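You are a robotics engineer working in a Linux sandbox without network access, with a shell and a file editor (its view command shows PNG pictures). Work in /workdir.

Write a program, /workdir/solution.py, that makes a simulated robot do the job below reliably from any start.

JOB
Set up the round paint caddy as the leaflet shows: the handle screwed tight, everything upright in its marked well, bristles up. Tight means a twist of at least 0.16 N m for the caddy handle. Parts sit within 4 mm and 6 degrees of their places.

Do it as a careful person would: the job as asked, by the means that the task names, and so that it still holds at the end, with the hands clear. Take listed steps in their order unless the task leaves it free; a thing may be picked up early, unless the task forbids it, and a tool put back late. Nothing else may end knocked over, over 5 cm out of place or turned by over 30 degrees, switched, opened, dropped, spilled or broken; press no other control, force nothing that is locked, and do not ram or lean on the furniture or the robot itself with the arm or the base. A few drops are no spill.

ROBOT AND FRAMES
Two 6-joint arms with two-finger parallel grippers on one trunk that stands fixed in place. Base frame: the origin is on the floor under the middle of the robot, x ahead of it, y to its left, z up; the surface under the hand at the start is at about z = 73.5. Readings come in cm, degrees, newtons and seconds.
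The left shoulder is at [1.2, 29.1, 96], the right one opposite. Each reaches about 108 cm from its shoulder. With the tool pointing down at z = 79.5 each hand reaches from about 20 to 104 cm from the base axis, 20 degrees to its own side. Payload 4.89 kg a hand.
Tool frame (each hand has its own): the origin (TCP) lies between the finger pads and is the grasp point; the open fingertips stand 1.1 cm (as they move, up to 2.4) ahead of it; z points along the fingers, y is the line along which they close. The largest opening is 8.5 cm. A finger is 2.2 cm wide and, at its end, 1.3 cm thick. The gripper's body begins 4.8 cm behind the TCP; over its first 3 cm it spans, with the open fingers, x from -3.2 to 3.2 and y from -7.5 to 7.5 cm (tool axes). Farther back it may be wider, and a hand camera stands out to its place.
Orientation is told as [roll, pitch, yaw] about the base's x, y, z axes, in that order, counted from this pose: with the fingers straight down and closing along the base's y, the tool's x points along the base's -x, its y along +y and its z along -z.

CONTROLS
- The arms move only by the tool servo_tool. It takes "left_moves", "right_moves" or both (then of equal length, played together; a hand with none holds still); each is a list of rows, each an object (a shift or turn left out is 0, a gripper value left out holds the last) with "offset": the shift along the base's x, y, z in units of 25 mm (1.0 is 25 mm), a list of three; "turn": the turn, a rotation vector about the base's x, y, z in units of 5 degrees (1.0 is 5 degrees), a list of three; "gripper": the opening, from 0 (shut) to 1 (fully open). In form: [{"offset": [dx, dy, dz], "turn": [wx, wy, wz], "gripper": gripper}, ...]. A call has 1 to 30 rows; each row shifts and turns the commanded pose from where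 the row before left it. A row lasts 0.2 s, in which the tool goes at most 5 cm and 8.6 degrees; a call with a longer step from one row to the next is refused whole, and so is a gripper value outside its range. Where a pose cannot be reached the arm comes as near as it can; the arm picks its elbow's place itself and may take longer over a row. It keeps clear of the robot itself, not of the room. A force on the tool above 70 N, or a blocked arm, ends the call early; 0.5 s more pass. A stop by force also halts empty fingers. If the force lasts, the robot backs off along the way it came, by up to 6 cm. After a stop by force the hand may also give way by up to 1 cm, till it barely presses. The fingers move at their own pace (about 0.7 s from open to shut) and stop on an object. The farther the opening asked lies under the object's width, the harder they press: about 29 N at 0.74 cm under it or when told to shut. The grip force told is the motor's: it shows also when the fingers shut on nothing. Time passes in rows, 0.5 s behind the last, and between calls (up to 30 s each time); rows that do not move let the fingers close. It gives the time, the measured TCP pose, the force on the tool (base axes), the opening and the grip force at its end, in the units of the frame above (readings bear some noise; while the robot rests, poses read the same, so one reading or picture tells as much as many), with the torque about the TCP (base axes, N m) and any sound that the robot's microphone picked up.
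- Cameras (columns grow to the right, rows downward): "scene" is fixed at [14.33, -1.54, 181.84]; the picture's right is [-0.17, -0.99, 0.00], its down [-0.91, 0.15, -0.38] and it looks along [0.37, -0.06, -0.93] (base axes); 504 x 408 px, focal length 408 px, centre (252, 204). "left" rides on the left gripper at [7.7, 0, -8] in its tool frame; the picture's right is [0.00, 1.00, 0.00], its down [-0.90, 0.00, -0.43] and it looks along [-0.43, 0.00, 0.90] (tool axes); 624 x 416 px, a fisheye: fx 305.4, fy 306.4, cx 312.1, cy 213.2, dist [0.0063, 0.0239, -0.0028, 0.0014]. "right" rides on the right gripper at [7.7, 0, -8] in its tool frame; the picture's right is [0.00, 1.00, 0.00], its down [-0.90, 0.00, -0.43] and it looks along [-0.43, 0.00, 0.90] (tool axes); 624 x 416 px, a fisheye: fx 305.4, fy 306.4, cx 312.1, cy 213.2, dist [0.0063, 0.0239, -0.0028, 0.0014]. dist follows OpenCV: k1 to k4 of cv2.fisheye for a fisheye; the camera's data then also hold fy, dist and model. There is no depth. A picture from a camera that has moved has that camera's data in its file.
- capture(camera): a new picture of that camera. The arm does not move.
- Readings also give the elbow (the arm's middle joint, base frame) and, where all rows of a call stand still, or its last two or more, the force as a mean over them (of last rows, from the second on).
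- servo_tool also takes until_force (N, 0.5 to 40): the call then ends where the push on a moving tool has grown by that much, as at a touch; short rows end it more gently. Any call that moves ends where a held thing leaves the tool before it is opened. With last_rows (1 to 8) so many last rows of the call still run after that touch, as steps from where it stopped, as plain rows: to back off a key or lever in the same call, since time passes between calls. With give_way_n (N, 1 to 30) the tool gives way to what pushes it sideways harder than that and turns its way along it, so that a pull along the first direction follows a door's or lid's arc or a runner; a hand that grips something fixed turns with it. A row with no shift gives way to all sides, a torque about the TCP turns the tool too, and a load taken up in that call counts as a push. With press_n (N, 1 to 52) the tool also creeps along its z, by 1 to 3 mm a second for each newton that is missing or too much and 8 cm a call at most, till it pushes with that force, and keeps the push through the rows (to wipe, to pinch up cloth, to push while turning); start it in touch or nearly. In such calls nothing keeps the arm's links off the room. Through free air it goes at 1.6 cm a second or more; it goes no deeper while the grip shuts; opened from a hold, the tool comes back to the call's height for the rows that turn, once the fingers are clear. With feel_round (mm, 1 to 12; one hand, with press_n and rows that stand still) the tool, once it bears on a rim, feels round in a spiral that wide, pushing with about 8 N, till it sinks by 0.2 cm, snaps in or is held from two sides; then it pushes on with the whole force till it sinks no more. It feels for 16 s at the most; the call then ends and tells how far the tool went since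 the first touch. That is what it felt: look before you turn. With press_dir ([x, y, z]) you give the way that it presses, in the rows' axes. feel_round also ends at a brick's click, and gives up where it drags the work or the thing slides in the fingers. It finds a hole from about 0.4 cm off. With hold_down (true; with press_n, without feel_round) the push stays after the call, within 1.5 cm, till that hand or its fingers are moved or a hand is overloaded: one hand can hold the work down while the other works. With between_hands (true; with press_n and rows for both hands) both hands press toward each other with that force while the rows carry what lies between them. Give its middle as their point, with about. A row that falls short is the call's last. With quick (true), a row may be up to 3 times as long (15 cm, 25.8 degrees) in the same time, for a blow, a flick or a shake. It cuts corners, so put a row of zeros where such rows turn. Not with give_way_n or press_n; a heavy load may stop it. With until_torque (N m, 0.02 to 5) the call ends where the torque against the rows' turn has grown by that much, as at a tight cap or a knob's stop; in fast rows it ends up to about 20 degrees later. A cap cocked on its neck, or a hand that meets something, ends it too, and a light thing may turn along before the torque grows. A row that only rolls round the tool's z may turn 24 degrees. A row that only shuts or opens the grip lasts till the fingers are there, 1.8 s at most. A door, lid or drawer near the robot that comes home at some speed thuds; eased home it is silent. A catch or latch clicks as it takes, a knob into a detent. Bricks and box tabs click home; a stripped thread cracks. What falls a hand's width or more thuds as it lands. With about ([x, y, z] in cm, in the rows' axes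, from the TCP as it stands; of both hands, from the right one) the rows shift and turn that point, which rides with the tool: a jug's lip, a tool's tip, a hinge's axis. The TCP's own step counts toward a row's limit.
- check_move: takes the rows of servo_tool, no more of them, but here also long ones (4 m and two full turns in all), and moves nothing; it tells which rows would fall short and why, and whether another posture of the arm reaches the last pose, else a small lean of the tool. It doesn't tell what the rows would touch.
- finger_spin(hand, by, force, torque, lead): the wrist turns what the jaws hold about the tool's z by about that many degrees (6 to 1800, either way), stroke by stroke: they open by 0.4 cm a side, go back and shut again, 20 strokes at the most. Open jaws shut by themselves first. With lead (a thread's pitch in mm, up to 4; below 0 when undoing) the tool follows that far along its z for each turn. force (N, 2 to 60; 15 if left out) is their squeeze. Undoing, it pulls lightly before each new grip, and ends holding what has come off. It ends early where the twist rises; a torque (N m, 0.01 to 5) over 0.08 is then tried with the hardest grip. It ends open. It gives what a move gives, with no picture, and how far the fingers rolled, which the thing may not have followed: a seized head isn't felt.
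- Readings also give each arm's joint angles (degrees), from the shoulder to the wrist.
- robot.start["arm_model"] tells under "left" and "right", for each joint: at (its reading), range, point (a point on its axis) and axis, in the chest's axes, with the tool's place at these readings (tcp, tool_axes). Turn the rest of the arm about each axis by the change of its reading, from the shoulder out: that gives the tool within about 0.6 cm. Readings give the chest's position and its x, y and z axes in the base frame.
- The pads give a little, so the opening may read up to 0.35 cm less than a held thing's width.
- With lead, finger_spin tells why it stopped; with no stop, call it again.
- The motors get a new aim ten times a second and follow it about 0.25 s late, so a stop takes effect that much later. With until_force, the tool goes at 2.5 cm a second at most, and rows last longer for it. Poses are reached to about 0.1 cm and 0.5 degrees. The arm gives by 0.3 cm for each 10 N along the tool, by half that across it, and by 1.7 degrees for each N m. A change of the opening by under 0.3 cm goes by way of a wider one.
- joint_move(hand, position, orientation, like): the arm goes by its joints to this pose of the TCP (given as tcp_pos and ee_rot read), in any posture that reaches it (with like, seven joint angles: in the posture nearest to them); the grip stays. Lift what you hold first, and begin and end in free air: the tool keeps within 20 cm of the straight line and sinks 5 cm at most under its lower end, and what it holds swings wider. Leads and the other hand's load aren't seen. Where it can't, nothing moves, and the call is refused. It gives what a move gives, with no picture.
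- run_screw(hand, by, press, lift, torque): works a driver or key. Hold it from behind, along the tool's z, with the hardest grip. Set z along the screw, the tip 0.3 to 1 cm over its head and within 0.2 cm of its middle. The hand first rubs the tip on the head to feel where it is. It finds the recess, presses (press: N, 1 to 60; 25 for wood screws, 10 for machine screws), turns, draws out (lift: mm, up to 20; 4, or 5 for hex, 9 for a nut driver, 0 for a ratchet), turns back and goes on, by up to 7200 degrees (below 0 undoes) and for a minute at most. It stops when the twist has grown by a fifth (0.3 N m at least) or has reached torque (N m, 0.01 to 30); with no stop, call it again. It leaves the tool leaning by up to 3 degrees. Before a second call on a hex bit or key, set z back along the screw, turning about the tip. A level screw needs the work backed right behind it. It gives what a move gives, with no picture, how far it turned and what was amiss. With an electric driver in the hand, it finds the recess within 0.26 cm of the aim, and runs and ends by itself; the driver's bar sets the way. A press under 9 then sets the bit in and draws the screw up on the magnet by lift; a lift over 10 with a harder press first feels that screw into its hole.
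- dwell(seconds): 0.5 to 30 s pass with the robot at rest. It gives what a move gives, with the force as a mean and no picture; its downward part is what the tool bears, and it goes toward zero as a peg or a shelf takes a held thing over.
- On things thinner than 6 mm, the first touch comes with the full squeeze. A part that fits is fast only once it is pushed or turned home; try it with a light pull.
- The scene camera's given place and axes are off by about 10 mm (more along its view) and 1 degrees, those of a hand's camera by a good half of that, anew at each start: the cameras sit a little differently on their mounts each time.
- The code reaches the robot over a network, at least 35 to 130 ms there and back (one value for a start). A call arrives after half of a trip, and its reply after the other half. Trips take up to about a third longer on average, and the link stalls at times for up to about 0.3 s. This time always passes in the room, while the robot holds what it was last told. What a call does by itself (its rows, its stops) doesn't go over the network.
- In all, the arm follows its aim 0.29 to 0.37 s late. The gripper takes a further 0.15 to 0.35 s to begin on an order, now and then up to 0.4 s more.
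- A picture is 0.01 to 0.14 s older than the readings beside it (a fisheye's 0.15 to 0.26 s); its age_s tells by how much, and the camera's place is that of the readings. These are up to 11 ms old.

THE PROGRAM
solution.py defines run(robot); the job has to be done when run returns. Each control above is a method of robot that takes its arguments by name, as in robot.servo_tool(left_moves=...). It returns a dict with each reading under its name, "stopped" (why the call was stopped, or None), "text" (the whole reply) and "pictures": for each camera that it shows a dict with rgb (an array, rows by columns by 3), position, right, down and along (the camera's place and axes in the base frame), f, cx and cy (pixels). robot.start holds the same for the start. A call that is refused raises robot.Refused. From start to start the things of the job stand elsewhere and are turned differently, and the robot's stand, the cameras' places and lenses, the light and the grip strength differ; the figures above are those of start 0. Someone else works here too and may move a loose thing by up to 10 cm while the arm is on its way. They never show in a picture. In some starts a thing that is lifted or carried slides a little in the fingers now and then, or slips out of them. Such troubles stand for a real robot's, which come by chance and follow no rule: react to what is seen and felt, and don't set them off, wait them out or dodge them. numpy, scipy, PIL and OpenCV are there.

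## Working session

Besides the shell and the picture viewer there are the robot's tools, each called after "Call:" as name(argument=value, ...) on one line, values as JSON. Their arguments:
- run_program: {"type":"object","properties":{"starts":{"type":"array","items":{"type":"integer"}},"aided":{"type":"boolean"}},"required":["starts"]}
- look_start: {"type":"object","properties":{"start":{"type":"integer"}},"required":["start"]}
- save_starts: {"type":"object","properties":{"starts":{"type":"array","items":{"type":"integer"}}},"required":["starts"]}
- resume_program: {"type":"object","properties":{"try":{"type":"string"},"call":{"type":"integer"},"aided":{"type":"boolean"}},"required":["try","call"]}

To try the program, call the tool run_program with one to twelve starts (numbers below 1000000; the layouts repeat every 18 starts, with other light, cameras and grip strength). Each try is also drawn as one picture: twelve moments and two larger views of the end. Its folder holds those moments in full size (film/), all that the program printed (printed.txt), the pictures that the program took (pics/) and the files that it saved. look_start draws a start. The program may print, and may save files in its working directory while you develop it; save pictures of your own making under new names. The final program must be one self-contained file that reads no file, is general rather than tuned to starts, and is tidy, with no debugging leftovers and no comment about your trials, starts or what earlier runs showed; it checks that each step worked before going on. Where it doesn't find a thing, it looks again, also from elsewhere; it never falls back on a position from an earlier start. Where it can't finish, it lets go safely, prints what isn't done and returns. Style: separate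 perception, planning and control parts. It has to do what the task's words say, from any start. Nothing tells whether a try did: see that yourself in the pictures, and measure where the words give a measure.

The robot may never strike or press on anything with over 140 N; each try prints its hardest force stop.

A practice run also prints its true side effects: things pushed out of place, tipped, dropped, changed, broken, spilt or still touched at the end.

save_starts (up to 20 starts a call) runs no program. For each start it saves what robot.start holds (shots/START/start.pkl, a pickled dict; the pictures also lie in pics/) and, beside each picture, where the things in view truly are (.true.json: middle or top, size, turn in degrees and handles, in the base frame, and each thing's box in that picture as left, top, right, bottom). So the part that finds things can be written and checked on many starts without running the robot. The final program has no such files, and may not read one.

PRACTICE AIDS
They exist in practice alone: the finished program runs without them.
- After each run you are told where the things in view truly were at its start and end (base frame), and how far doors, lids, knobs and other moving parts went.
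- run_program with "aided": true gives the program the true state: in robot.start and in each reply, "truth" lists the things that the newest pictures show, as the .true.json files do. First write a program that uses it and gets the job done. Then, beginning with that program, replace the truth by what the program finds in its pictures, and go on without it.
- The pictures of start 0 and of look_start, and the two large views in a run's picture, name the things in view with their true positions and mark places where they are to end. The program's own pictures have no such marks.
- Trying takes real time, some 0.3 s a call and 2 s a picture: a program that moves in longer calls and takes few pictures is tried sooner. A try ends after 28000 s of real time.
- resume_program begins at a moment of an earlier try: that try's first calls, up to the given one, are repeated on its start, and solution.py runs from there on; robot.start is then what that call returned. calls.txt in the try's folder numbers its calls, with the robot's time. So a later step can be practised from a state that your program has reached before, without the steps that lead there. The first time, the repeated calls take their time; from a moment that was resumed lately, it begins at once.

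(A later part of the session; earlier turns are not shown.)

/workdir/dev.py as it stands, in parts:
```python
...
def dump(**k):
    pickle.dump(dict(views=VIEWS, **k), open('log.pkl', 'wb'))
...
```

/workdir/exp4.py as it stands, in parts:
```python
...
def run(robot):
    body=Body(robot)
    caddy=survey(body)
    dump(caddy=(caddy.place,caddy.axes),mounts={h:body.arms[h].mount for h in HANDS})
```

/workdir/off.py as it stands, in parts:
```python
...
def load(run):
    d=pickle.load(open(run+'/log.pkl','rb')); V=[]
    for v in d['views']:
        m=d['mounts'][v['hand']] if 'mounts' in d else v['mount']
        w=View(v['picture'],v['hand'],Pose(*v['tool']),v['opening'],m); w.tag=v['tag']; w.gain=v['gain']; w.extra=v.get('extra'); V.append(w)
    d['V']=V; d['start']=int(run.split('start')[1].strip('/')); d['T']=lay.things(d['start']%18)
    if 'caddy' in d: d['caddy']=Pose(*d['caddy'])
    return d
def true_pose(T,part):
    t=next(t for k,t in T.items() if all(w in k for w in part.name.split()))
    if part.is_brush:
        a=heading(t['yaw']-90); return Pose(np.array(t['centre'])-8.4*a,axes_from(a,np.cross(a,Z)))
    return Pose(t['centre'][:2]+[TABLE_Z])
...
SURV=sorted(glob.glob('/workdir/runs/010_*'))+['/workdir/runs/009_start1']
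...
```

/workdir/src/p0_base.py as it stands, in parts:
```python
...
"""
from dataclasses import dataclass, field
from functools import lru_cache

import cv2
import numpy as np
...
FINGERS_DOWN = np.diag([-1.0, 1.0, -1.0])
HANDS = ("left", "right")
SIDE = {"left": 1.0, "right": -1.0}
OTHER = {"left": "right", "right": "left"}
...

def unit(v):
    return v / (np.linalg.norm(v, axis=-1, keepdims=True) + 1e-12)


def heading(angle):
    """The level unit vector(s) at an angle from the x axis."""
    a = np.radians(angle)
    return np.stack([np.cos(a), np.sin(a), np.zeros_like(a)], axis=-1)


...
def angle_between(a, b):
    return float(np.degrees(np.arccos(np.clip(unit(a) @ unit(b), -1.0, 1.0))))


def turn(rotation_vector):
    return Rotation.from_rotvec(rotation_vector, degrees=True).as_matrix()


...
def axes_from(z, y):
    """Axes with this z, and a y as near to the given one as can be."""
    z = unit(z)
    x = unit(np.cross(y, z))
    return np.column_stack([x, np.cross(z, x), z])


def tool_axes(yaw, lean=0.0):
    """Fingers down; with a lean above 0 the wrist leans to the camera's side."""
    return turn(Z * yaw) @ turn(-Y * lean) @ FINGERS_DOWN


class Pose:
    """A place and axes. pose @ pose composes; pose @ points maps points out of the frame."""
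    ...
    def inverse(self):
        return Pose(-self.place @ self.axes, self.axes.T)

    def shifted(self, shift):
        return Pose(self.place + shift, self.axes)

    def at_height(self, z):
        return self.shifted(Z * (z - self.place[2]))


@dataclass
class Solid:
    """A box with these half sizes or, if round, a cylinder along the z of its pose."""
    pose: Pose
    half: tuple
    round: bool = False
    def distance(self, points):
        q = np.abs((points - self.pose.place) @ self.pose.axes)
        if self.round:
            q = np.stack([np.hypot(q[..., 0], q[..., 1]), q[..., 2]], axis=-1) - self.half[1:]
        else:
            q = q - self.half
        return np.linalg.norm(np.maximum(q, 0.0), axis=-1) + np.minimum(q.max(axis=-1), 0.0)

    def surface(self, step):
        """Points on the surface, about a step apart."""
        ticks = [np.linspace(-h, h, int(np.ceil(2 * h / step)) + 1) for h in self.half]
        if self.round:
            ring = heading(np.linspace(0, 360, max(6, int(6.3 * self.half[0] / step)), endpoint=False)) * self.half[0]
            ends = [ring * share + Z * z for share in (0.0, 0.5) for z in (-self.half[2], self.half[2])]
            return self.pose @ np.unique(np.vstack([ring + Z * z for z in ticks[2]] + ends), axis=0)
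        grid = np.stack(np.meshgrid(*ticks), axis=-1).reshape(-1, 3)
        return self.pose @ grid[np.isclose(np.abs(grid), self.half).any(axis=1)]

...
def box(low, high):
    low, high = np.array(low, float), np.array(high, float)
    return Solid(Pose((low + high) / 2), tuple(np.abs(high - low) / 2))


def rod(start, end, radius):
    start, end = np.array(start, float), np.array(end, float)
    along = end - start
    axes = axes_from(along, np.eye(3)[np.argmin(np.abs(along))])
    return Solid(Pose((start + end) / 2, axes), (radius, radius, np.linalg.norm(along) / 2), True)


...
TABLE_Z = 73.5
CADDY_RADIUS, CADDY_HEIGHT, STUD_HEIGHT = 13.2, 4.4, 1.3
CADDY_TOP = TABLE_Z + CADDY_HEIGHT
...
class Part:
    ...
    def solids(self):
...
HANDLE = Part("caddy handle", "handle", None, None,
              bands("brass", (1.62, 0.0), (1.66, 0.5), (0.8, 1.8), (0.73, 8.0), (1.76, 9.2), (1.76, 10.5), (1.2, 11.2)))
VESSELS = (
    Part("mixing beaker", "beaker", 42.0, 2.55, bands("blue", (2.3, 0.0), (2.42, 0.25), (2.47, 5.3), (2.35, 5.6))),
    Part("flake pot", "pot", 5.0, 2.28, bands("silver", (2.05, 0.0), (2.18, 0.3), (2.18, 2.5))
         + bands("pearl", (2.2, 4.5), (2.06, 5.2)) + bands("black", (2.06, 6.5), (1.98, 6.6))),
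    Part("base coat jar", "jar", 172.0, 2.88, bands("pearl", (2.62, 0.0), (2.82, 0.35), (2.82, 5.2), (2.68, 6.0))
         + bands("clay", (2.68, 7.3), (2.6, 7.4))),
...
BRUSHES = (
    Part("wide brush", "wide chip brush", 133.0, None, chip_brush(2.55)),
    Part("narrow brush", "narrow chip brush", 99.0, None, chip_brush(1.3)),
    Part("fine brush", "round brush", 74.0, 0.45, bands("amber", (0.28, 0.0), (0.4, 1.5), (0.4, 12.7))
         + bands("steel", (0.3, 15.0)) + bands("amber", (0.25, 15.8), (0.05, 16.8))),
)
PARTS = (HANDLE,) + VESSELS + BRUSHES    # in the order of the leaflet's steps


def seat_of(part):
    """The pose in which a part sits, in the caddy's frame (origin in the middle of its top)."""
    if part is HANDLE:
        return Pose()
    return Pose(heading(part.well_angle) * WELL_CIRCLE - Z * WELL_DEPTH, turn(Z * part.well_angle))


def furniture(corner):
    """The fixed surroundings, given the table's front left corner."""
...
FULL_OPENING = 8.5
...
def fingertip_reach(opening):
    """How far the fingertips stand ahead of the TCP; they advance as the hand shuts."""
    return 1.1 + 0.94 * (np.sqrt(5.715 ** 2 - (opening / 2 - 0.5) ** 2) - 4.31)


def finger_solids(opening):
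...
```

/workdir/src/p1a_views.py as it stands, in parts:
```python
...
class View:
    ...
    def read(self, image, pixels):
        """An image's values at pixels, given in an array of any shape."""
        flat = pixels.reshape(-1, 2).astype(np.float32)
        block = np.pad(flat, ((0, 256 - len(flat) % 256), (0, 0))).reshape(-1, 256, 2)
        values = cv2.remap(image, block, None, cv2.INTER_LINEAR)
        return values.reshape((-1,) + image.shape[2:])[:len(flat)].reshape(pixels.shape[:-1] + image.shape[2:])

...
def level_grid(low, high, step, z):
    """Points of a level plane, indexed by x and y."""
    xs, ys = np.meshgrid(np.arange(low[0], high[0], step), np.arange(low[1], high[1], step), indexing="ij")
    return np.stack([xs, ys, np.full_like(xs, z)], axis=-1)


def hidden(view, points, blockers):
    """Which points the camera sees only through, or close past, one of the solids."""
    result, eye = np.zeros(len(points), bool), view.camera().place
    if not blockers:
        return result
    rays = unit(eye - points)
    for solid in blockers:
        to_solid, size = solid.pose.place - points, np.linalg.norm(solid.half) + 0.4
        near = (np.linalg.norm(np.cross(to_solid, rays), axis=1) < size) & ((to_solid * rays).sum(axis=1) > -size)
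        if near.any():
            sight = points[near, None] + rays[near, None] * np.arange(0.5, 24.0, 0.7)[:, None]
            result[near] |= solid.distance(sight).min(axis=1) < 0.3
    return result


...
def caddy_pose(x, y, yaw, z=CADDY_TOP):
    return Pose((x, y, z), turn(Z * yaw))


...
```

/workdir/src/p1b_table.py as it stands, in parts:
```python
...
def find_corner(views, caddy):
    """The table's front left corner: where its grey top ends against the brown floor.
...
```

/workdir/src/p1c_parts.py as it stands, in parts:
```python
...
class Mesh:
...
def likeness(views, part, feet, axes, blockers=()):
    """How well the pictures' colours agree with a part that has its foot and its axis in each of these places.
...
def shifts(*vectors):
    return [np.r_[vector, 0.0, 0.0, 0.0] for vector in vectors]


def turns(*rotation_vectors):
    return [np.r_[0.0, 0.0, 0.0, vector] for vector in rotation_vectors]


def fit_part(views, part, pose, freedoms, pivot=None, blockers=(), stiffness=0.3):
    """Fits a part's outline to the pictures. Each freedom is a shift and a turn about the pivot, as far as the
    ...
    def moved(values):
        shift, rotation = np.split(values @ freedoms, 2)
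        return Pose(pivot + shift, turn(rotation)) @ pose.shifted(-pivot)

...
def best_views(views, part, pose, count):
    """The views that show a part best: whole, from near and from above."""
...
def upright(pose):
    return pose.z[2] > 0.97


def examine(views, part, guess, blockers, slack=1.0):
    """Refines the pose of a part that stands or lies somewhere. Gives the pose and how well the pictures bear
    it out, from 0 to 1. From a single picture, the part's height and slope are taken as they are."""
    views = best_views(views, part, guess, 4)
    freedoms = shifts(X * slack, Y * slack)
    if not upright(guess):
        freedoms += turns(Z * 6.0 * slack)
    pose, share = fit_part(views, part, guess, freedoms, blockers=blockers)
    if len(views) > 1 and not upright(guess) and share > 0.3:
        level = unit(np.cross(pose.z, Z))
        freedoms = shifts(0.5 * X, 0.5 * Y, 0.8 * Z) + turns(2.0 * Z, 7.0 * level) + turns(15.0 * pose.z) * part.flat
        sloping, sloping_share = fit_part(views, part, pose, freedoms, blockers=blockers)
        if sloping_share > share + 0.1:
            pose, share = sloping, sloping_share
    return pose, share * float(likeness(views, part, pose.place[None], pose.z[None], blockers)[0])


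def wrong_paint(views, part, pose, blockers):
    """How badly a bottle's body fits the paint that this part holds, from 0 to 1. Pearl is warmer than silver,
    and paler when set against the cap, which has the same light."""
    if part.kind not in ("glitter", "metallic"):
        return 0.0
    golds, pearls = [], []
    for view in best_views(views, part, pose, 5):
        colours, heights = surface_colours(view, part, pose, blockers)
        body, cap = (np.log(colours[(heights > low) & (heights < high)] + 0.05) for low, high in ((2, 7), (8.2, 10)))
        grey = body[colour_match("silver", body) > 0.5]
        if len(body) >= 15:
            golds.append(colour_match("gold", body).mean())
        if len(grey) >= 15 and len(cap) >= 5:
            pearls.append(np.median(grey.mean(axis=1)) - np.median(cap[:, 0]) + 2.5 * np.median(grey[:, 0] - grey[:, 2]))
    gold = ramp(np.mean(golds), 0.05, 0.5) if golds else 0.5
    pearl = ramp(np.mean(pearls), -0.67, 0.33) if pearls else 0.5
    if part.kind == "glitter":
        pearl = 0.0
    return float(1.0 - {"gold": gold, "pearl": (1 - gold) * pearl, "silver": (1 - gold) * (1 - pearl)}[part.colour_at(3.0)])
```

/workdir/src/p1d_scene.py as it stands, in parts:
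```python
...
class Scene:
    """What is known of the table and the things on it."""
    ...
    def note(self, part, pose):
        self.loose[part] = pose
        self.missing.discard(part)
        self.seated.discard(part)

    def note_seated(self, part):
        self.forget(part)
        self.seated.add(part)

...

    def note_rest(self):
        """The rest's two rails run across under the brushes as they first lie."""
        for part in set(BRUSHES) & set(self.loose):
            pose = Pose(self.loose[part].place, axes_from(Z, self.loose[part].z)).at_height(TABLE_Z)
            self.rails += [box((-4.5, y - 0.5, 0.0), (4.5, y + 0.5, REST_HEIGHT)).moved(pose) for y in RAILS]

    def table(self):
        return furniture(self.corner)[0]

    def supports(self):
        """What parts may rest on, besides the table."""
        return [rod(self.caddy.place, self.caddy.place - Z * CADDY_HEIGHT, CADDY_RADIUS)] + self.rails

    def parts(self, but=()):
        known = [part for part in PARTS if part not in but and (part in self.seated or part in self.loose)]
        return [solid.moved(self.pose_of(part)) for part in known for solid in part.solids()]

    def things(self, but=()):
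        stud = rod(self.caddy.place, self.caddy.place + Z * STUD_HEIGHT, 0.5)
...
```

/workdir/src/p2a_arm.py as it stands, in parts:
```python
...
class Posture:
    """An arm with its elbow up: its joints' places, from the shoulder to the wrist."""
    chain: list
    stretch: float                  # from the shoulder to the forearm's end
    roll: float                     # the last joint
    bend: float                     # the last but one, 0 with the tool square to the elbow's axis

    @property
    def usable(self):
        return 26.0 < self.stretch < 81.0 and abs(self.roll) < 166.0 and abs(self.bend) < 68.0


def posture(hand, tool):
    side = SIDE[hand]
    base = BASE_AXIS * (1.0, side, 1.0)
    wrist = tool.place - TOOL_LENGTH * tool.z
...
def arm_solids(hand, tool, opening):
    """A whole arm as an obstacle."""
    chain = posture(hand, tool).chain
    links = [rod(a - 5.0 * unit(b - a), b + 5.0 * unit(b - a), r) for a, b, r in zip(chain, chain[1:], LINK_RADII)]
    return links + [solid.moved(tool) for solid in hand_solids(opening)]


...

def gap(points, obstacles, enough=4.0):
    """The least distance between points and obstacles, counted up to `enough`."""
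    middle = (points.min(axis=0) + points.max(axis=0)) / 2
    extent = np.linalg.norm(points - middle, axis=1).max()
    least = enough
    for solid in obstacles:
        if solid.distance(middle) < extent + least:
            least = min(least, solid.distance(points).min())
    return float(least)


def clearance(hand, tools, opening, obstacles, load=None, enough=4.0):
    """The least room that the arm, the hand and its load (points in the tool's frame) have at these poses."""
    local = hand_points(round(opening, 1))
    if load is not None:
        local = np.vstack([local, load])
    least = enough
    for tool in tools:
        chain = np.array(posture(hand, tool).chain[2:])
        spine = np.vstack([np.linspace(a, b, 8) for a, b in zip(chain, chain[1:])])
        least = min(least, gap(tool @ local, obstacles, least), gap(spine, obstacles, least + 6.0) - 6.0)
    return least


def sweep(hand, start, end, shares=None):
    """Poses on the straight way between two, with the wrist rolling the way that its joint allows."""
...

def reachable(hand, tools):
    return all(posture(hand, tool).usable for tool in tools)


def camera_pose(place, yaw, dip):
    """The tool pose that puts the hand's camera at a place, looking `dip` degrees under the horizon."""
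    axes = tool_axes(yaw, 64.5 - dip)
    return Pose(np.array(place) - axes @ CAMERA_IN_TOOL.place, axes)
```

```bash
cd /workdir && python3 - <<'E'
p='src/p1c_parts.py'; s=open(p).read()
old=s[s.index("def examine("):s.index("def wrong_paint")]
new='''def examine(views, part, guess, blockers):
    """Refines the pose of a part that stands or lies somewhere. Gives the pose and how well the pictures bear
    it out, from 0 to 1. From a single picture, the part's height and slope are taken as they are."""
    views, across = best_views(views, part, guess, 4), unit(np.cross(guess.z, Z))
    freedoms = shifts(X, Y) if upright(guess) else shifts(0.55 * across, np.cross(across, Z)) + turns(5.0 * Z)
    pose, share = fit_part(views, part, guess, freedoms, blockers=blockers)
    if len(views) > 1 and not upright(guess) and share > 0.3:
        freedoms = shifts(0.5 * X, 0.5 * Y, 0.8 * Z) + turns(2.0 * Z, 7.0 * across) + turns(15.0 * pose.z) * part.flat
        sloping, sloping_share = fit_part(views, part, pose, freedoms, blockers=blockers)
        if sloping_share > share + 0.15:
            pose, share = sloping, sloping_share
    return pose, share * float(likeness(views, part, pose.place[None], pose.z[None], blockers)[0])


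'''
s=s.replace(old,new); open(p,'w').write(s)
p='src/p0_base.py'; s=open(p).read()
s=s.replace("return Rotation.from_rotvec(rotation_vector, degrees=True).as_matrix()","return cv2.Rodrigues(np.radians(np.asarray(rotation_vector, float)))[0]")
s=s.replace('''    def at_height(self, z):
        return self.shifted(Z * (z - self.place[2]))
''','''    def at_height(self, z):
        return self.shifted(Z * (z - self.place[2]))

    def drawn_back(self, distance):
        return self.shifted(-distance * self.z)

    def spun(self, angle):
        return Pose(self.place, self.axes @ turn(Z * angle))
''')
open(p,'w').write(s)
p='src/p1d_scene.py'; s=open(p).read()
s=s.replace('''    def table(self):
        return furniture(self.corner)[0]

    def supports(self):
        """What parts may rest on, besides the table."""
        return [rod(self.caddy.place, self.caddy.place - Z * CADDY_HEIGHT, CADDY_RADIUS)] + self.rails
''','''    def supports(self):
        """What parts may rest on: the caddy, the table and the brush rest."""
        caddy = rod(self.caddy.place, self.caddy.place - Z * CADDY_HEIGHT, CADDY_RADIUS)
        return [caddy, furniture(self.corner)[0]] + self.rails

    def headroom(self):
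        """The space over the table in which a part may stand unnoticed."""
        return box((0.0, 0.0, 0.0), (45.0, -125.0, TALLEST_VESSEL)).moved(self.corner)
''')
open(p,'w').write(s)
p='src/p0_base.py'; s=open(p).read()
s=s.replace('''PARTS = (HANDLE,) + VESSELS + BRUSHES    # in the order of the leaflet's steps
''','''PARTS = (HANDLE,) + VESSELS + BRUSHES    # in the order of the leaflet's steps
TALLEST_VESSEL = max(part.height for part in VESSELS)
''')
s=s.replace("from functools import lru_cache\n","from functools import lru_cache\nfrom itertools import permutations, product\n").replace("import dataclass, field","import dataclass")
open(p,'w').write(s)

p='src/p2a_arm.py'; s=open(p).read()
s=s.replace('''    @property
    def usable(self):
        return 26.0 < self.stretch < 81.0 and abs(self.roll) < 166.0 and abs(self.bend) < 68.0
''','''    @property
    def strain(self):
        """How awkward the posture is; infinite if the arm cannot take it."""
        if not (26.0 < self.stretch < 81.0 and abs(self.roll) < 166.0 and abs(self.bend) < 68.0):
            return np.inf
        return (0.5 * max(0.0, self.stretch - 76.0) + 0.2 * max(0.0, 34.0 - self.stretch)
                + (self.roll / 130.0) ** 2 + (self.bend / 55.0) ** 2)
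''')
s=s.replace('''def reachable(hand, tools):
    return all(posture(hand, tool).usable for tool in tools)
''','''def strain(hand, *tools):
    return max(posture(hand, tool).strain for tool in tools)
''')
s=s.replace('''        least = min(least, gap(tool @ local, obstacles, least), gap(spine, obstacles, least + 6.0) - 6.0)
''','''        least = min(least, gap(tool @ local, obstacles, least), gap(spine, obstacles, least + 6.0) - 6.0)
        if least < 0.0:
            break
''')
s=s.replace('''        if solid.distance(middle) < extent + least:
            least = min(least, solid.distance(points).min())
''','''        if solid.distance(middle) < extent + least:
            low, high = solid.bounds
            near = ((points > low - least) & (points < high + least)).all(axis=1)
            least = solid.distance(points[near]).min(initial=least) if least > 0.0 else least
''')
s+='''

def parked(hand):
    return Pose((48.0, SIDE[hand] * 52.0, 107.0), FINGERS_DOWN)


ROUTE_ROOM = 1.8


def route(hand, start, goal, opening, obstacles, avoid=(), load=None):
    """The corners of a low, clear way that leads up, across and down, or None if there is none.
    What is to be avoided counts only on the way across."""
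    def clear(corners, solids, room):
        tools = [tool for a, b in zip(corners, corners[1:]) for tool in sweep(hand, a, b)]
        return (strain(hand, *tools) < np.inf
                and all(clearance(hand, [tool], opening, solids, load, room) >= room for tool in tools[::-1]))

    def way_up(end, room, height):
        for back in (0.0 * X, -5.0 * X, -6.0 * end.z, -10.0 * X, -12.0 * end.z, -16.0 * X):
            aside = end.shifted(back)
            top = aside.at_height(max(height, aside.place[2]))
            for corners in ([end, top], [end, aside, top])[:1 + back.any()]:
                if clear([top, top], across, ROUTE_ROOM) and clear(corners, obstacles, room):
                    return corners
        return None

    across = [*obstacles, *avoid]
    rooms = [clearance(hand, [end], opening, obstacles, load, 1.1) * 0.9 - 0.02 for end in (start, goal)]
    ways = []
    for height in np.arange(min(start.place[2], goal.place[2]), 122.0, 2.5):
        if ways and height > min(ways)[0]:
            break
        up, down = (way_up(end, room, height) for end, room in zip((start, goal), rooms))
        if up and down and clear([up[-1], down[-1]], across, ROUTE_ROOM):
            detour = sum(np.linalg.norm((way[-1].place - way[0].place)[:2]) + len(way) - 2 for way in (up, down))
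            ways.append((height + detour, height, up[1:] + down[::-1]))
    return min(ways)[2] if ways else None


def vantages(hand, target, sights, distance, obstacles):
    """Tool poses from which the hand's camera looks at a target, for those of the sights (yaw and dip)
    that the arm can take and that nothing blocks."""
    for yaw, dip in sights:
        back = Z * np.sin(np.radians(dip)) - heading(yaw) * np.cos(np.radians(dip))
        tool = camera_pose(target + distance * back, yaw, dip)
        if strain(hand, tool) < 4.0 and clearance(hand, [tool], FULL_OPENING, obstacles) > 2.5:
            if gap(target + back * np.arange(7.0, distance)[:, None], obstacles) > 0.3:
                yield tool
'''
open(p,'w').write(s)
p='src/p0_base.py'; s=open(p).read()
s=s.replace('''    def surface(self, step):''','''    @cached_property
    def bounds(self):
        reach = np.abs(self.pose.axes) @ self.half
        return self.pose.place - reach, self.pose.place + reach

    def surface(self, step):''').replace("from functools import lru_cache","from functools import cached_property, lru_cache")
open(p,'w').write(s)
E
cat > src/p2b_plans.py <<'E'


# ======================================================================================
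# Planning: grasps and transfers
# ======================================================================================

STANDOFF = 7.0                      # from where the fingers come in, and to where they go back
HOVER = 2.2                         # of a part over its well or the stud
GRIP_HEIGHTS = {                    # where on a part the fingers may take it, the best first
    "handle": (10.4, 9.8), "beaker": (5.7, 4.3), "pot": (5.8, 4.5), "jar": (5.7, 4.7),
    "glitter": (7.3, 6.3), "metallic": (7.3, 6.3),
    "wide chip brush": (12.9,), "narrow chip brush": (12.9,), "round brush": (12.9, 10.2),
}
GIVING_HEIGHTS = (6.0, 4.8)         # on a brush's handle, to pass it to the other hand


@dataclass
class Hold:
    """A hand at a part."""
    hand: str
    part: Part
    pose: Pose                      # the part's
    tool: Pose
    cost: float = 0.0

    @cached_property
    def held(self):
        """The part's pose in the tool's frame once the pads have centred and squared it."""
        loose = self.tool.inverse() @ self.pose
        height = -loose.place @ loose.z
        axis = unit(loose.z * (1.0, 0.0, 1.0))
        wide = loose.y
        if self.part.flat:
            wide = max((Y, -Y, np.cross(axis, Y), -np.cross(axis, Y)), key=lambda side: side @ loose.y)
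        return Pose((loose @ (Z * height)) * (1.0, 0.0, 1.0) - height * axis, axes_from(axis, wide))

    @cached_property
    def width(self):
        """The part's width between the pads."""
        pads = self.held.inverse() @ np.array([(x, 0.0, z) for x in (-0.8, 0.8) for z in (-1.4, 1.8)])
        heights = np.linspace(pads[:, 2].min(), pads[:, 2].max(), 12)
        on_flats = self.part.flat and abs(self.held.y[1]) < 0.7
        return 2.0 * float((self.part.half_depth if on_flats else self.part.half_width)(heights).max())

    @property
    def opening(self):
        """The opening with which the fingers come and go."""
        return self.width + (1.2 if self.part.is_brush else 1.6)

    def at(self, pose):
        """The same grasp with the part in another pose."""
        return Hold(self.hand, self.part, pose, pose @ self.held.inverse())


@lru_cache(maxsize=None)
def surface_of(part):
    return np.vstack([solid.surface(0.7) for solid in part.solids()])


def grasp(hand, part, pose, height, lean, spin):
    """A hold whose fingers meet the part's axis at a height and lean away from it, drawn back as far as it
    takes to keep the fingertips off the table, or None if they would then miss the part."""
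    tool = pose @ Pose(Z * height, tool_axes(spin, lean))
    hold = Hold(hand, part, pose, tool)
    tips = np.vstack([solid.surface(9.0) for opening in (hold.width, hold.opening)
                      for solid in finger_solids(opening)[::4]])
    reach = fingertip_reach(hold.width)
    back = max((TABLE_Z + 0.2 - (tool @ tips)[:, 2].min()) / max(-tool.z[2], 0.1), 0.0)
    if part.is_brush and lean > 50.0:
        back = max(back, reach - 0.75)
    return Hold(hand, part, pose, tool.drawn_back(back)) if back < reach - 0.15 else None


def spins_of(part, step=15):
    return (0, 180) if part.flat else range(0, 360, step)


def rise_from(scene, hold):
    """How far a part goes straight up from a pose before it is free."""
    foot = hold.pose.place
    if np.linalg.norm((foot - scene.caddy.place)[:2]) > CADDY_RADIUS or hold.pose.z[2] < 0.8:
        return 0.7
    return CADDY_TOP + STUD_HEIGHT * (hold.part is HANDLE) + HOVER - foot[2]


def best_hold(scene, holds, limit=np.inf):
    """The hold that suits the arm best and has most room for the fingers' way and the part's, or None."""
    def effort(hold):
        lifted = hold.tool.shifted(Z * rise_from(scene, hold))
        return hold.cost + strain(hold.hand, hold.tool, hold.tool.drawn_back(STANDOFF), lifted)

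    best = None
    for cost, hold in sorted(((effort(hold), hold) for hold in holds if hold), key=lambda pair: pair[0]):
        if cost >= limit:
            break
        hand, tool = hold.hand, hold.tool
        things = scene.things([hold.part]) + arm_solids(OTHER[hand], parked(OTHER[hand]), FULL_OPENING)
        way_in = [tool.drawn_back(back) for back in np.linspace(0.0, STANDOFF, 5)]
        way_up = [tool.shifted(Z * rise) for rise in np.linspace(0.0, rise_from(scene, hold), 3)]
        room = clearance(hand, way_in, hold.opening, things, enough=1.3)
        if room > 0.3:
            room = clearance(hand, way_up, hold.width, things, enough=room)
        cost += 4.0 * (1.3 - room)
        if room > 0.3 and cost < limit and min(clearance(hand, [tool], opening, scene.supports(), enough=1.0)
                                               for opening in (hold.width, hold.opening)) > 0.1:
            best, limit = Hold(hand, hold.part, hold.pose, tool, cost), cost
    return best


def pick_options(scene, part, hand, heights, leans):
    """For each height and lean, the best hold on a part where it is."""
    pose = scene.loose[part]
    spins = [(spin + off, abs(off) / 12.0) for spin in (0, 90, 180, 270) for off in (0, -12, 12)] if part.flat else [
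        (spin, 0.0) for spin in spins_of(part)]
    for (rank, height), lean in product(enumerate(heights), leans):
        holds = []
        for spin, cost in spins:
            if (pose.axes @ tool_axes(spin, lean))[2, 2] < -0.3:
                hold = grasp(hand, part, pose, height, lean, spin)
                if hold:
                    hold.cost = cost + 1.5 * rank + 1.5 * (1.0 + hold.tool.z[2]) + 4.0 * abs(hold.tool.y[2])
                    holds.append(hold)
        hold = best_hold(scene, holds)
        if hold:
            yield hold


def placement(scene, hold, pose, limit=np.inf):
    """The best way to bring a part, held like this, into a pose."""
    return best_hold(scene, [hold.at(pose.spun(spin)) for spin in spins_of(hold.part)], limit)


def seating(scene, hold, limit=np.inf):
    if hold.part is HANDLE and angle_between(hold.held.z, -Z) > 3.0:
        return None                 # it is screwed in about the fingers' direction
    return placement(scene, hold, scene.caddy @ seat_of(hold.part), limit)


def can_carry(scene, start, end):
    hand, part = start.hand, start.part
    lifted = [hold.tool.shifted(Z * rise_from(scene, hold)) for hold in (start, end)]
    obstacles = scene.things([part]) + scene.supports()
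    return route(hand, *lifted, start.width, obstacles, load=start.held @ surface_of(part)) is not None


def plan_direct(scene, part):
    """The hold with which one hand can take a part and seat it, or None."""
    plans = []
    for leans in ((0, 15, 30), (45, 60)):
        for hand in HANDS:
            for pick in pick_options(scene, part, hand, GRIP_HEIGHTS[part.kind], leans):
                place = seating(scene, pick, min([cost + 3.0 for cost, _, _ in plans], default=np.inf) - pick.cost)
                if place:
                    plans.append((pick.cost + place.cost, pick, place))
        for _, pick, place in sorted(plans, key=lambda plan: plan[0]):
            if can_carry(scene, pick, place):
                return pick
    return None


def taking_holds(scene, part, hand):
    """The holds on a brush's head with which a hand can seat it, the best first."""
    seat, holds = scene.caddy @ seat_of(part), []
    for lean in (0, 15, 30, 45):
        hold = seating(scene, grasp(hand, part, seat, GRIP_HEIGHTS[part.kind][0], lean, 90))
        if hold:
            hold.cost += lean / 30.0
            holds.append(hold)
    return sorted(holds, key=lambda hold: hold.cost)


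def plan_meeting(scene, giving):
    """Where a brush, held like this, can be passed to the other hand, low over bare table.
    Gives the two holds there, or None."""
    part, giver, taker = giving.part, giving.hand, OTHER[giving.hand]
    obstacles = scene.things([part]) + scene.supports()
    for taking in taking_holds(scene, part, taker)[:3]:
        options = []
        for ahead, aside, height, swing, slope, spin in product(
                (10.0, 17.0), (20.0, 27.0), (88.0, 94.0), (-30, 0, 30, 60), (35, 55), range(0, 360, 30)):
            middle = np.array([scene.corner.place[0] + ahead, scene.caddy.place[1] + SIDE[giver] * aside, height])
            axis = heading(SIDE[taker] * (90 + swing)) * np.cos(np.radians(slope)) + Z * np.sin(np.radians(slope))
            pose = Pose(middle - axis * part.height / 2, axes_from(axis, X)).spun(spin)
            give = giving.at(pose)
            cost = strain(giver, give.tool) if give.tool.z[2] < -0.2 else np.inf
            for take in (taking.at(pose.spun(turned)) for turned in spins_of(part, 45) if cost < 4.0):
                if abs(take.tool.y @ give.tool.y) < 0.3:
                    options.append((cost + strain(taker, take.tool) + (height + ahead / 2) / 10.0, give, take))
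        for cost, give, take in sorted(options, key=lambda option: option[0])[:40]:
            ways = [[hold.tool.drawn_back(back) for back in (0.0, 4.0, STANDOFF + 2.0)] for hold in (give, take)]
            if (cost + strain(giver, *ways[0]) + strain(taker, *ways[1]) < np.inf
                    and clearance(giver, ways[0], give.opening, obstacles, give.held @ surface_of(part)) > 2.5
                    and clearance(taker, ways[1], take.opening, obstacles) > 2.5
                    and clearance(taker, ways[1], take.opening, arm_solids(giver, give.tool, give.opening)) > 1.0):
                return give, take
    return None


def plan_passing(scene, part):
    """The hold with which one hand can take a brush to pass it to the other, or None."""
    picks = [pick for hand in HANDS if taking_holds(scene, part, OTHER[hand])
             for pick in pick_options(scene, part, hand, GIVING_HEIGHTS, (90, 70))]
    for pick in sorted(picks, key=lambda pick: pick.cost)[:4]:
        meeting = plan_meeting(scene, pick)
        if meeting and can_carry(scene, pick, meeting[0]):
            return pick
    return None


def free_spots(scene, part):
    """Bare places on the table, those with most room and nearest to the caddy's front first."""
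    others = scene.things([part]) + scene.supports()[:1] + scene.rails
    spots = scene.corner @ level_grid((5.0, -100.0), (27.0, -10.0), 3.0, 0.0).reshape(-1, 3)
    room = np.min([solid.distance(spots + 1.0 * Z) for solid in others], axis=0)
    order = np.argsort(np.linalg.norm(spots - scene.caddy.place + 10.0 * X, axis=1) - 3.0 * np.minimum(room, 10.0))
    chosen = []
    for spot in spots[order][room[order] > 5.0]:
        if all(np.linalg.norm(spot - other) > 7.0 for other in chosen):
            chosen.append(spot)
    return chosen[:8]


def setting_down(scene, hold, spot):
    """The best way to leave a held part at a spot: a vessel or the handle standing, a brush as flat as can be."""
    part = hold.part
    if not part.is_brush:
        return placement(scene, hold, Pose(spot))
    for slope in np.radians([0.0, 15.0, 30.0]):
        holds = []
        for direction, spin in product(heading(np.array([90.0, -90.0])), range(0, 360, 30)):
            axis = direction * np.cos(slope) + Z * np.sin(slope)
            pose = Pose(spot - direction * part.height / 2, axes_from(axis, X)).spun(spin)
            holds.append(hold.at(pose.shifted(Z * (TABLE_Z - (pose @ surface_of(part))[:, 2].min()))))
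        best = best_hold(scene, holds)
        if best:
            return best
    return None


def plan_relay(scene, part):
    """A hold with which a part can be taken, and the one in which it is left at a handier spot, or None."""
    heights = GIVING_HEIGHTS + (9.5, 12.9) if part.is_brush else GRIP_HEIGHTS[part.kind]
    picks = [pick for hand in HANDS for pick in pick_options(scene, part, hand, heights, (0, 15, 30, 45, 60, 75, 90))]
    for spot in free_spots(scene, part):
        if part.is_brush or plan_direct(scene.supposing(part, Pose(spot)), part):
            for pick in sorted(picks, key=lambda pick: pick.cost):
                place = setting_down(scene, pick, spot)
                if place and can_carry(scene, pick, place):
                    return pick, place
    return None


def brush_order(scene):
    """The brushes still to be seated, in the leaflet's order unless another leaves the hand much more room."""
    @lru_cache(maxsize=None)
    def cost(part, before):
        supposed = scene
        for other in before:
            supposed = supposed.supposing(other, scene.caddy @ seat_of(other))
        return min((hold.cost for hand in HANDS for hold in taking_holds(supposed, part, hand)), default=100.0)

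    orders = list(permutations(part for part in BRUSHES if part not in scene.seated))
    return min(orders, key=lambda order: 4.0 * (order != orders[0])
               + sum(cost(part, frozenset(order[:index])) for index, part in enumerate(order)))
E
python3 - <<'E'
p='/workdir/src/p1d_scene.py'; s=open(p).read()
s=s.replace('''    def note_rest(self):''','''    def supposing(self, part, pose):
        """The scene as it would be with a part in another pose."""
        scene = Scene(self.corner, self.caddy)
        scene.loose, scene.seated, scene.missing = dict(self.loose), set(self.seated), set(self.missing)
        scene.rails = self.rails
        scene.note(part, pose)
        return scene

    def note_rest(self):''')
open(p,'w').write(s)
E
cat >> off.py <<'E'
CORN={}
def true_scene(L):
    T=lay.things(L); c=T['round paint caddy']; caddy=caddy_pose(*c['centre'][:2],c['yaw'])
    corner=Pose(pickle.load(open('/workdir/corners.pkl','rb'))[L])
    sc=Scene(corner,caddy)
    for p in PARTS: sc.note(p,true_pose(T,p))
    sc.note_rest(); return sc
E
cat > t3.py <<'E'
exec(open('off.py').read())
C={}
for r in SURV:
    d=load(r); c,k=find_corner(d['V'][:7],d['caddy']); c2,k2=find_corner([d['V'][i] for i in (0,4,5,6)],d['caddy']); C[d['start']%18]=c.place
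    T=d['T']; m=[v['centre'] for k_,v in T.items() if 'moon' in k_ or 'knob' in k_]
    print(d['start']%18,c.place,round(k,2),c2.place,round(k2,2),c.place-d['caddy'].place,[np.array(x)-c.place for x in m])
for L in range(18):
    if L not in C: print(L,{k:v['centre'] for k,v in lay.things(L).items() if not any(all(w in k for w in p.name.split()) for p in PARTS)})
pickle.dump(C,open('corners.pkl','wb'))
E
python3 t3.py
```

```text
0 [40.33 55.85 73.5 ] 0.21 [40.33 55.85 73.5 ] 0.21 [-18.12  61.88  -4.4 ] [array([  29.17, -112.35,    6.3 ]), array([  14.67, -110.35,    0.9 ])]
2 [55.19 60.82 73.5 ] 0.25 [55.19 60.82 73.5 ] 0.25 [-16.88  61.13  -4.4 ] [array([   7.81, -110.32,    0.9 ])]
4 [60.43 50.97 73.5 ] 0.31 [60.18 50.97 73.5 ] 0.31 [-21.62  59.88  -4.4 ] [array([   7.57, -110.47,    0.9 ])]
6 [45.26 65.72 73.5 ] 0.21 [45.26 65.72 73.5 ] 0.21 [-15.88  61.12  -4.4 ] [array([  29.24, -112.22,    6.3 ]), array([  14.74, -110.22,    0.9 ])]
7 [50.41 50.98 73.5 ] 0.23 [50.41 50.98 73.5 ] 0.23 [-18.12  61.88  -4.4 ] [array([   7.59, -110.48,    0.9 ])]
9 [60.32 60.9  73.5 ] 0.21 [60.32 60.9  73.5 ] 0.21 [-22.62  62.38  -4.4 ] [array([   7.68, -110.4 ,    0.9 ])]
10 [45.51 65.84 73.5 ] 0.28 [45.51 65.84 73.5 ] 0.28 [-20.12  61.38  -4.4 ] [array([  28.99, -112.34,    6.3 ]), array([  14.49, -110.34,    0.9 ])]
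11 [40.4  65.79 73.5 ] 0.27 [40.4  65.79 73.5 ] 0.28 [-22.88  61.62  -4.4 ] [array([  29.1 , -112.29,    6.3 ]), array([  14.6 , -110.29,    0.9 ])]
12 [45.43 70.67 73.5 ] 0.23 [45.43 70.67 73.5 ] 0.23 [-20.62  61.38  -4.4 ] [array([   7.57, -110.17,    0.9 ])]
13 [55.53 55.81 73.5 ] 0.27 [55.53 55.81 73.5 ] 0.27 [-20.12  60.62  -4.4 ] [array([   7.47, -110.31,    0.9 ])]
15 [60.36 55.57 73.5 ] 0.24 [60.36 55.57 73.5 ] 0.24 [-18.12  61.62  -4.4 ] [array([   7.64, -110.07,    0.9 ])]
16 [45.29 65.91 73.5 ] 0.22 [45.29 65.91 73.5 ] 0.22 [-16.88  62.12  -4.4 ] [array([  29.21, -112.41,    6.3 ]), array([  14.71, -110.41,    0.9 ])]
1 [50.29 70.76 73.5 ] 0.3 [50.29 70.76 73.5 ] 0.3 [-19.62  60.62  -4.4 ] [array([  29.21, -112.26,    6.3 ]), array([  14.71, -110.26,    0.9 ])]
3 {'round paint caddy': [74.0, 0.4, 76.3], 'leaflet': [88.9, 37.0, 86.8], 'brass knob': [63.0, -49.5, 74.4]}
5 {'round paint caddy': [68.5, -1.0, 76.3], 'brass knob': [58.0, -49.5, 74.4], 'brush rest': [77.4, -23.9, 74.3]}
8 {'round paint caddy': [73.5, 9.0, 76.3], 'leaflet': [87.3, 46.9, 86.8], 'brass knob': [63.0, -39.5, 74.4]}
14 {'round paint caddy': [73.1, -0.7, 76.3], 'brass knob': [63.0, -49.5, 74.4], 'easel mast': [69.0, -55.5, 74.2]}
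17 {'round paint caddy': [73.5, -11.0, 76.3], 'brass knob': [63.0, -59.5, 74.4]}
```

```bash
cd /workdir && cat > t3.py <<'E'
exec(open('off.py').read())
C=pickle.load(open('corners.pkl','rb'))
for L in range(18):
    if L not in C: C[L]=np.array(lay.things(L)['brass knob']['centre'])-(7.6,-110.3,0.9)
pickle.dump(C,open('corners.pkl','wb'))
E
python3 t3.py; cat > tp.py <<'E'
exec(open('off.py').read())
import time
from multiprocessing import Pool
def lean(h): return angle_between(h.held.z,-Z)
def f(L):
    cv2.setNumThreads(1); sc=true_scene(L); out=f'{L}:'; t=time.time()
    for p in PARTS[:9]:
        h=plan_direct(sc,p)
        if h:
            s=seating(sc,h); out+=f" {p.kind[:3]} {h.hand[0]}{lean(h):.0f}/{h.cost:.1f}/{s.cost:.1f}"
        else:
            r=plan_relay(sc,p); out+=f" {p.kind[:3]} RELAY "+(f"{r[0].hand[0]}{lean(r[0]):.0f}/{r[0].cost:.1f}" if r else 'NONE')
        sc.note_seated(p)
    out+=f' {time.time()-t:.0f}s\n     '
    for p in brush_order(sc):
        h=plan_passing(sc,p)
        if h:
            g,k=plan_meeting(sc,h); s=seating(sc,k)
            out+=f" {p.name[:3]} {h.hand[0]}{lean(h):.0f} z{h.tool.z[2]:.2f} d{(h.held@(Z*6))[2]:.1f}/{h.cost:.1f} meet z{g.pose.place[2]:.0f} take {lean(k):.0f}/{s.cost:.1f}"
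        else: out+=f" {p.name[:3]} NOPASS"
        d=plan_direct(sc,p)
        if d: out+=f" (direct {d.hand[0]}{lean(d):.0f} {d.cost+seating(sc,d).cost:.1f})"
        sc.note_seated(p)
    return out+f' {time.time()-t:.0f}s'
Ls=[int(a) for a in sys.argv[1:]] or range(18)
for o in Pool(2).imap(f,Ls): print(o,flush=True)
E
time python3 tp.py
```

```text
Still running in the background as job /tmp/bash_jobs.1000/ec8190d4efd0 (pid 2780).
```

```bash
cat /tmp/bash_jobs.1000/ec8190d4efd0/stdout /tmp/bash_jobs.1000/ec8190d4efd0/stderr
```

```text
(no output)
```

```bash
kill -- -$(cat /tmp/bash_jobs.1000/ec8190d4efd0/pid); cd /workdir; cat > t3.py <<'E'
exec(open('off.py').read())
import cProfile,pstats,signal
def h(*a): raise KeyboardInterrupt
signal.signal(signal.SIGALRM,h); signal.alarm(40)
sc=true_scene(1)
def go():
  try:
    for p in PARTS[:3]:
        print(p.name,plan_direct(sc,p)); sc.note_seated(p)
  except KeyboardInterrupt: pass
cProfile.run('go()','/tmp/prof')
pstats.Stats('/tmp/prof').sort_stats('cumtime').print_stats(22)
E
python3 t3.py | cut -c1-170 | tail -36
```

```text
caddy handle None
mixing beaker None
Mon Dec 21 12:27:57 2026    /tmp/prof

         25715008 function calls (25613900 primitive calls) in 39.981 seconds

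   Ordered by: cumulative time
   List reduced from 243 to 22 due to restriction <22>

   ncalls  tottime  percall  cumtime  percall filename:lineno(function)
        1    0.000    0.000   39.998   39.998 {built-in method builtins.exec}
        1    0.000    0.000   39.998   39.998 <string>:1(<module>)
        1    0.000    0.000   39.998   39.998 /workdir/t3.py:6(go)
        3    0.001    0.000   39.998   13.333 src:1314(plan_direct)
       18    0.000    0.000   28.793    1.600 src:1307(can_carry)
       18    0.002    0.000   28.763    1.598 src:1130(route)
      848    0.002    0.000   28.640    0.034 src:1153(<genexpr>)
      566    0.064    0.000   28.637    0.051 src:1138(way_up)
     6216    0.085    0.000   28.504    0.005 src:1133(clear)
     6609    0.223    0.000   21.943    0.003 src:1085(clearance)
    15278    0.931    0.000   17.213    0.001 src:1072(gap)
    11736    0.026    0.000   16.182    0.001 src:1136(<genexpr>)
     5868    0.006    0.000   16.177    0.003 {built-in method builtins.all}
   589678    6.267    0.000   14.395    0.000 src:118(distance)
    31984    2.051    0.000   13.020    0.000 src:1039(posture)
     6216    0.410    0.000    9.609    0.002 src:1100(sweep)
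       75    0.018    0.000    9.001    0.120 src:1254(best_hold)
       49    0.014    0.000    6.491    0.132 src:1278(pick_options)
       39    0.000    0.000    4.712    0.121 src:1301(seating)
       23    0.002    0.000    4.704    0.205 src:1296(placement)
```

```bash
cd /workdir && sed -i 's/np\.cross(/cross(/g' src/p*.py && python3 - <<'E'
p='src/p0_base.py'; s=open(p).read()
s=s.replace('''def unit(v):
    return v / (np.linalg.norm(v, axis=-1, keepdims=True) + 1e-12)
''','''def length(v):
    return np.sqrt((v * v).sum(axis=-1))


def unit(v):
    return v / (length(v)[..., None] + 1e-12)


def cross(a, b):
    return a[..., [1, 2, 0]] * b[..., [2, 0, 1]] - a[..., [2, 0, 1]] * b[..., [1, 2, 0]]
''')
s=s.replace("return np.linalg.norm(np.maximum(q, 0.0), axis=-1) +","return length(np.maximum(q, 0.0)) +")
open(p,'w').write(s)
p='src/p2a_arm.py'; s=open(p).read()
old=s[s.index("def gap("):s.index("def clearance(")]
new='''def gap(points, obstacles, enough=4.0):
    """The least distance between points and obstacles, counted up to `enough`."""
    bounds = np.reshape([solid.bounds for solid in obstacles], (-1, 2, 3))
    within = (bounds[:, 0] < points.max(axis=0) + enough) & (bounds[:, 1] > points.min(axis=0) - enough)
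    least = enough
    for index in np.flatnonzero(within.all(axis=1)):
        low, high = bounds[index]
        near = ((points > low - max(least, 0.0)) & (points < high + max(least, 0.0))).all(axis=1)
        if near.any():
            least = min(least, obstacles[index].distance(points[near]).min())
    return float(least)


'''
s=s.replace(old,new)
s=s.replace("opening, solids, load, room) >= room for","opening, solids, load, room + 0.01) > room for")
s=s.replace("spine = np.vstack([np.linspace(a, b, 8) for a, b in zip(chain, chain[1:])])","spine = (chain[:-1] + np.linspace(0.0, 1.0, 8)[:, None, None] * np.diff(chain, axis=0)).reshape(-1, 3)")
open(p,'w').write(s)
p='src/p0_base.py'; s=open(p).read()
s=s.replace("return self.pose.place - reach, self.pose.place + reach","return np.array([self.pose.place - reach, self.pose.place + reach])")
open(p,'w').write(s)
E
python3 - <<'E'
import re,glob
for p in glob.glob('/workdir/src/p*.py'):
    s=open(p).read()
    # np.linalg.norm(x, axis=-1|1) and np.linalg.norm(x) -> length(x)
    out='';i=0
    while True:
        j=s.find('np.linalg.norm(',i)
        if j<0: out+=s[i:];break
        k=j+15;d=1
        while d: d+={'(':1,')':-1}.get(s[k],0);k+=1
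        arg=s[j+15:k-1]; arg=re.sub(r', axis=-?1$','',arg)
        if arg=='solid.half': arg='np.array(solid.half)'
        out+=s[i:j]+'length('+arg+')'; i=k
    open(p,'w').write(out)
E
timeout 100 python3 t3.py | cut -c1-150 | tail -36
```

```text
caddy handle Hold(hand='right', part=Part(name='caddy handle', kind='handle', well_angle=None, well_radius=None, profile=((1.62, 0.0, 'brass'), (1.66,
mixing beaker Hold(hand='left', part=Part(name='mixing beaker', kind='beaker', well_angle=42.0, well_radius=2.55, profile=((2.3, 0.0, 'blue'), (2.42, 
flake pot Hold(hand='left', part=Part(name='flake pot', kind='pot', well_angle=5.0, well_radius=2.28, profile=((2.05, 0.0, 'silver'), (2.18, 0.3, 'sil
Mon Dec 21 12:28:27 2026    /tmp/prof

         1892497 function calls (1865899 primitive calls) in 4.483 seconds

   Ordered by: cumulative time
   List reduced from 253 to 22 due to restriction <22>

   ncalls  tottime  percall  cumtime  percall filename:lineno(function)
        1    0.000    0.000    4.494    4.494 {built-in method builtins.exec}
        1    0.000    0.000    4.494    4.494 <string>:1(<module>)
        1    0.000    0.000    4.494    4.494 /workdir/t3.py:6(go)
        3    0.000    0.000    4.494    1.498 src:1322(plan_direct)
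       56    0.015    0.000    2.626    0.047 src:1262(best_hold)
       34    0.010    0.000    2.397    0.071 src:1286(pick_options)
       28    0.000    0.000    1.640    0.059 src:1309(seating)
       20    0.002    0.000    1.636    0.082 src:1304(placement)
     6444    0.345    0.000    1.470    0.000 src:1047(posture)
      774    0.034    0.000    1.273    0.002 src:1093(clearance)
      864    0.028    0.000    1.267    0.001 src:1236(grasp)
23748/12535    0.011    0.000    1.009    0.000 {built-in method builtins.max}
     1441    0.002    0.000    1.008    0.001 src:1121(strain)
     5940    0.011    0.000    1.002    0.000 src:1122(<genexpr>)
       81    0.001    0.000    0.934    0.012 {built-in method builtins.sorted}
     1400    0.002    0.000    0.933    0.001 src:1269(<genexpr>)
     1344    0.006    0.000    0.931    0.001 src:1264(effort)
     3539    0.086    0.000    0.735    0.000 src:139(surface)
     3080    0.180    0.000    0.707    0.000 src:1080(gap)
    12040    0.031    0.000    0.473    0.000 src:62(turn)
        3    0.000    0.000    0.455    0.152 src:1315(can_carry)
        3    0.000    0.000    0.449    0.150 src:1138(route)
```

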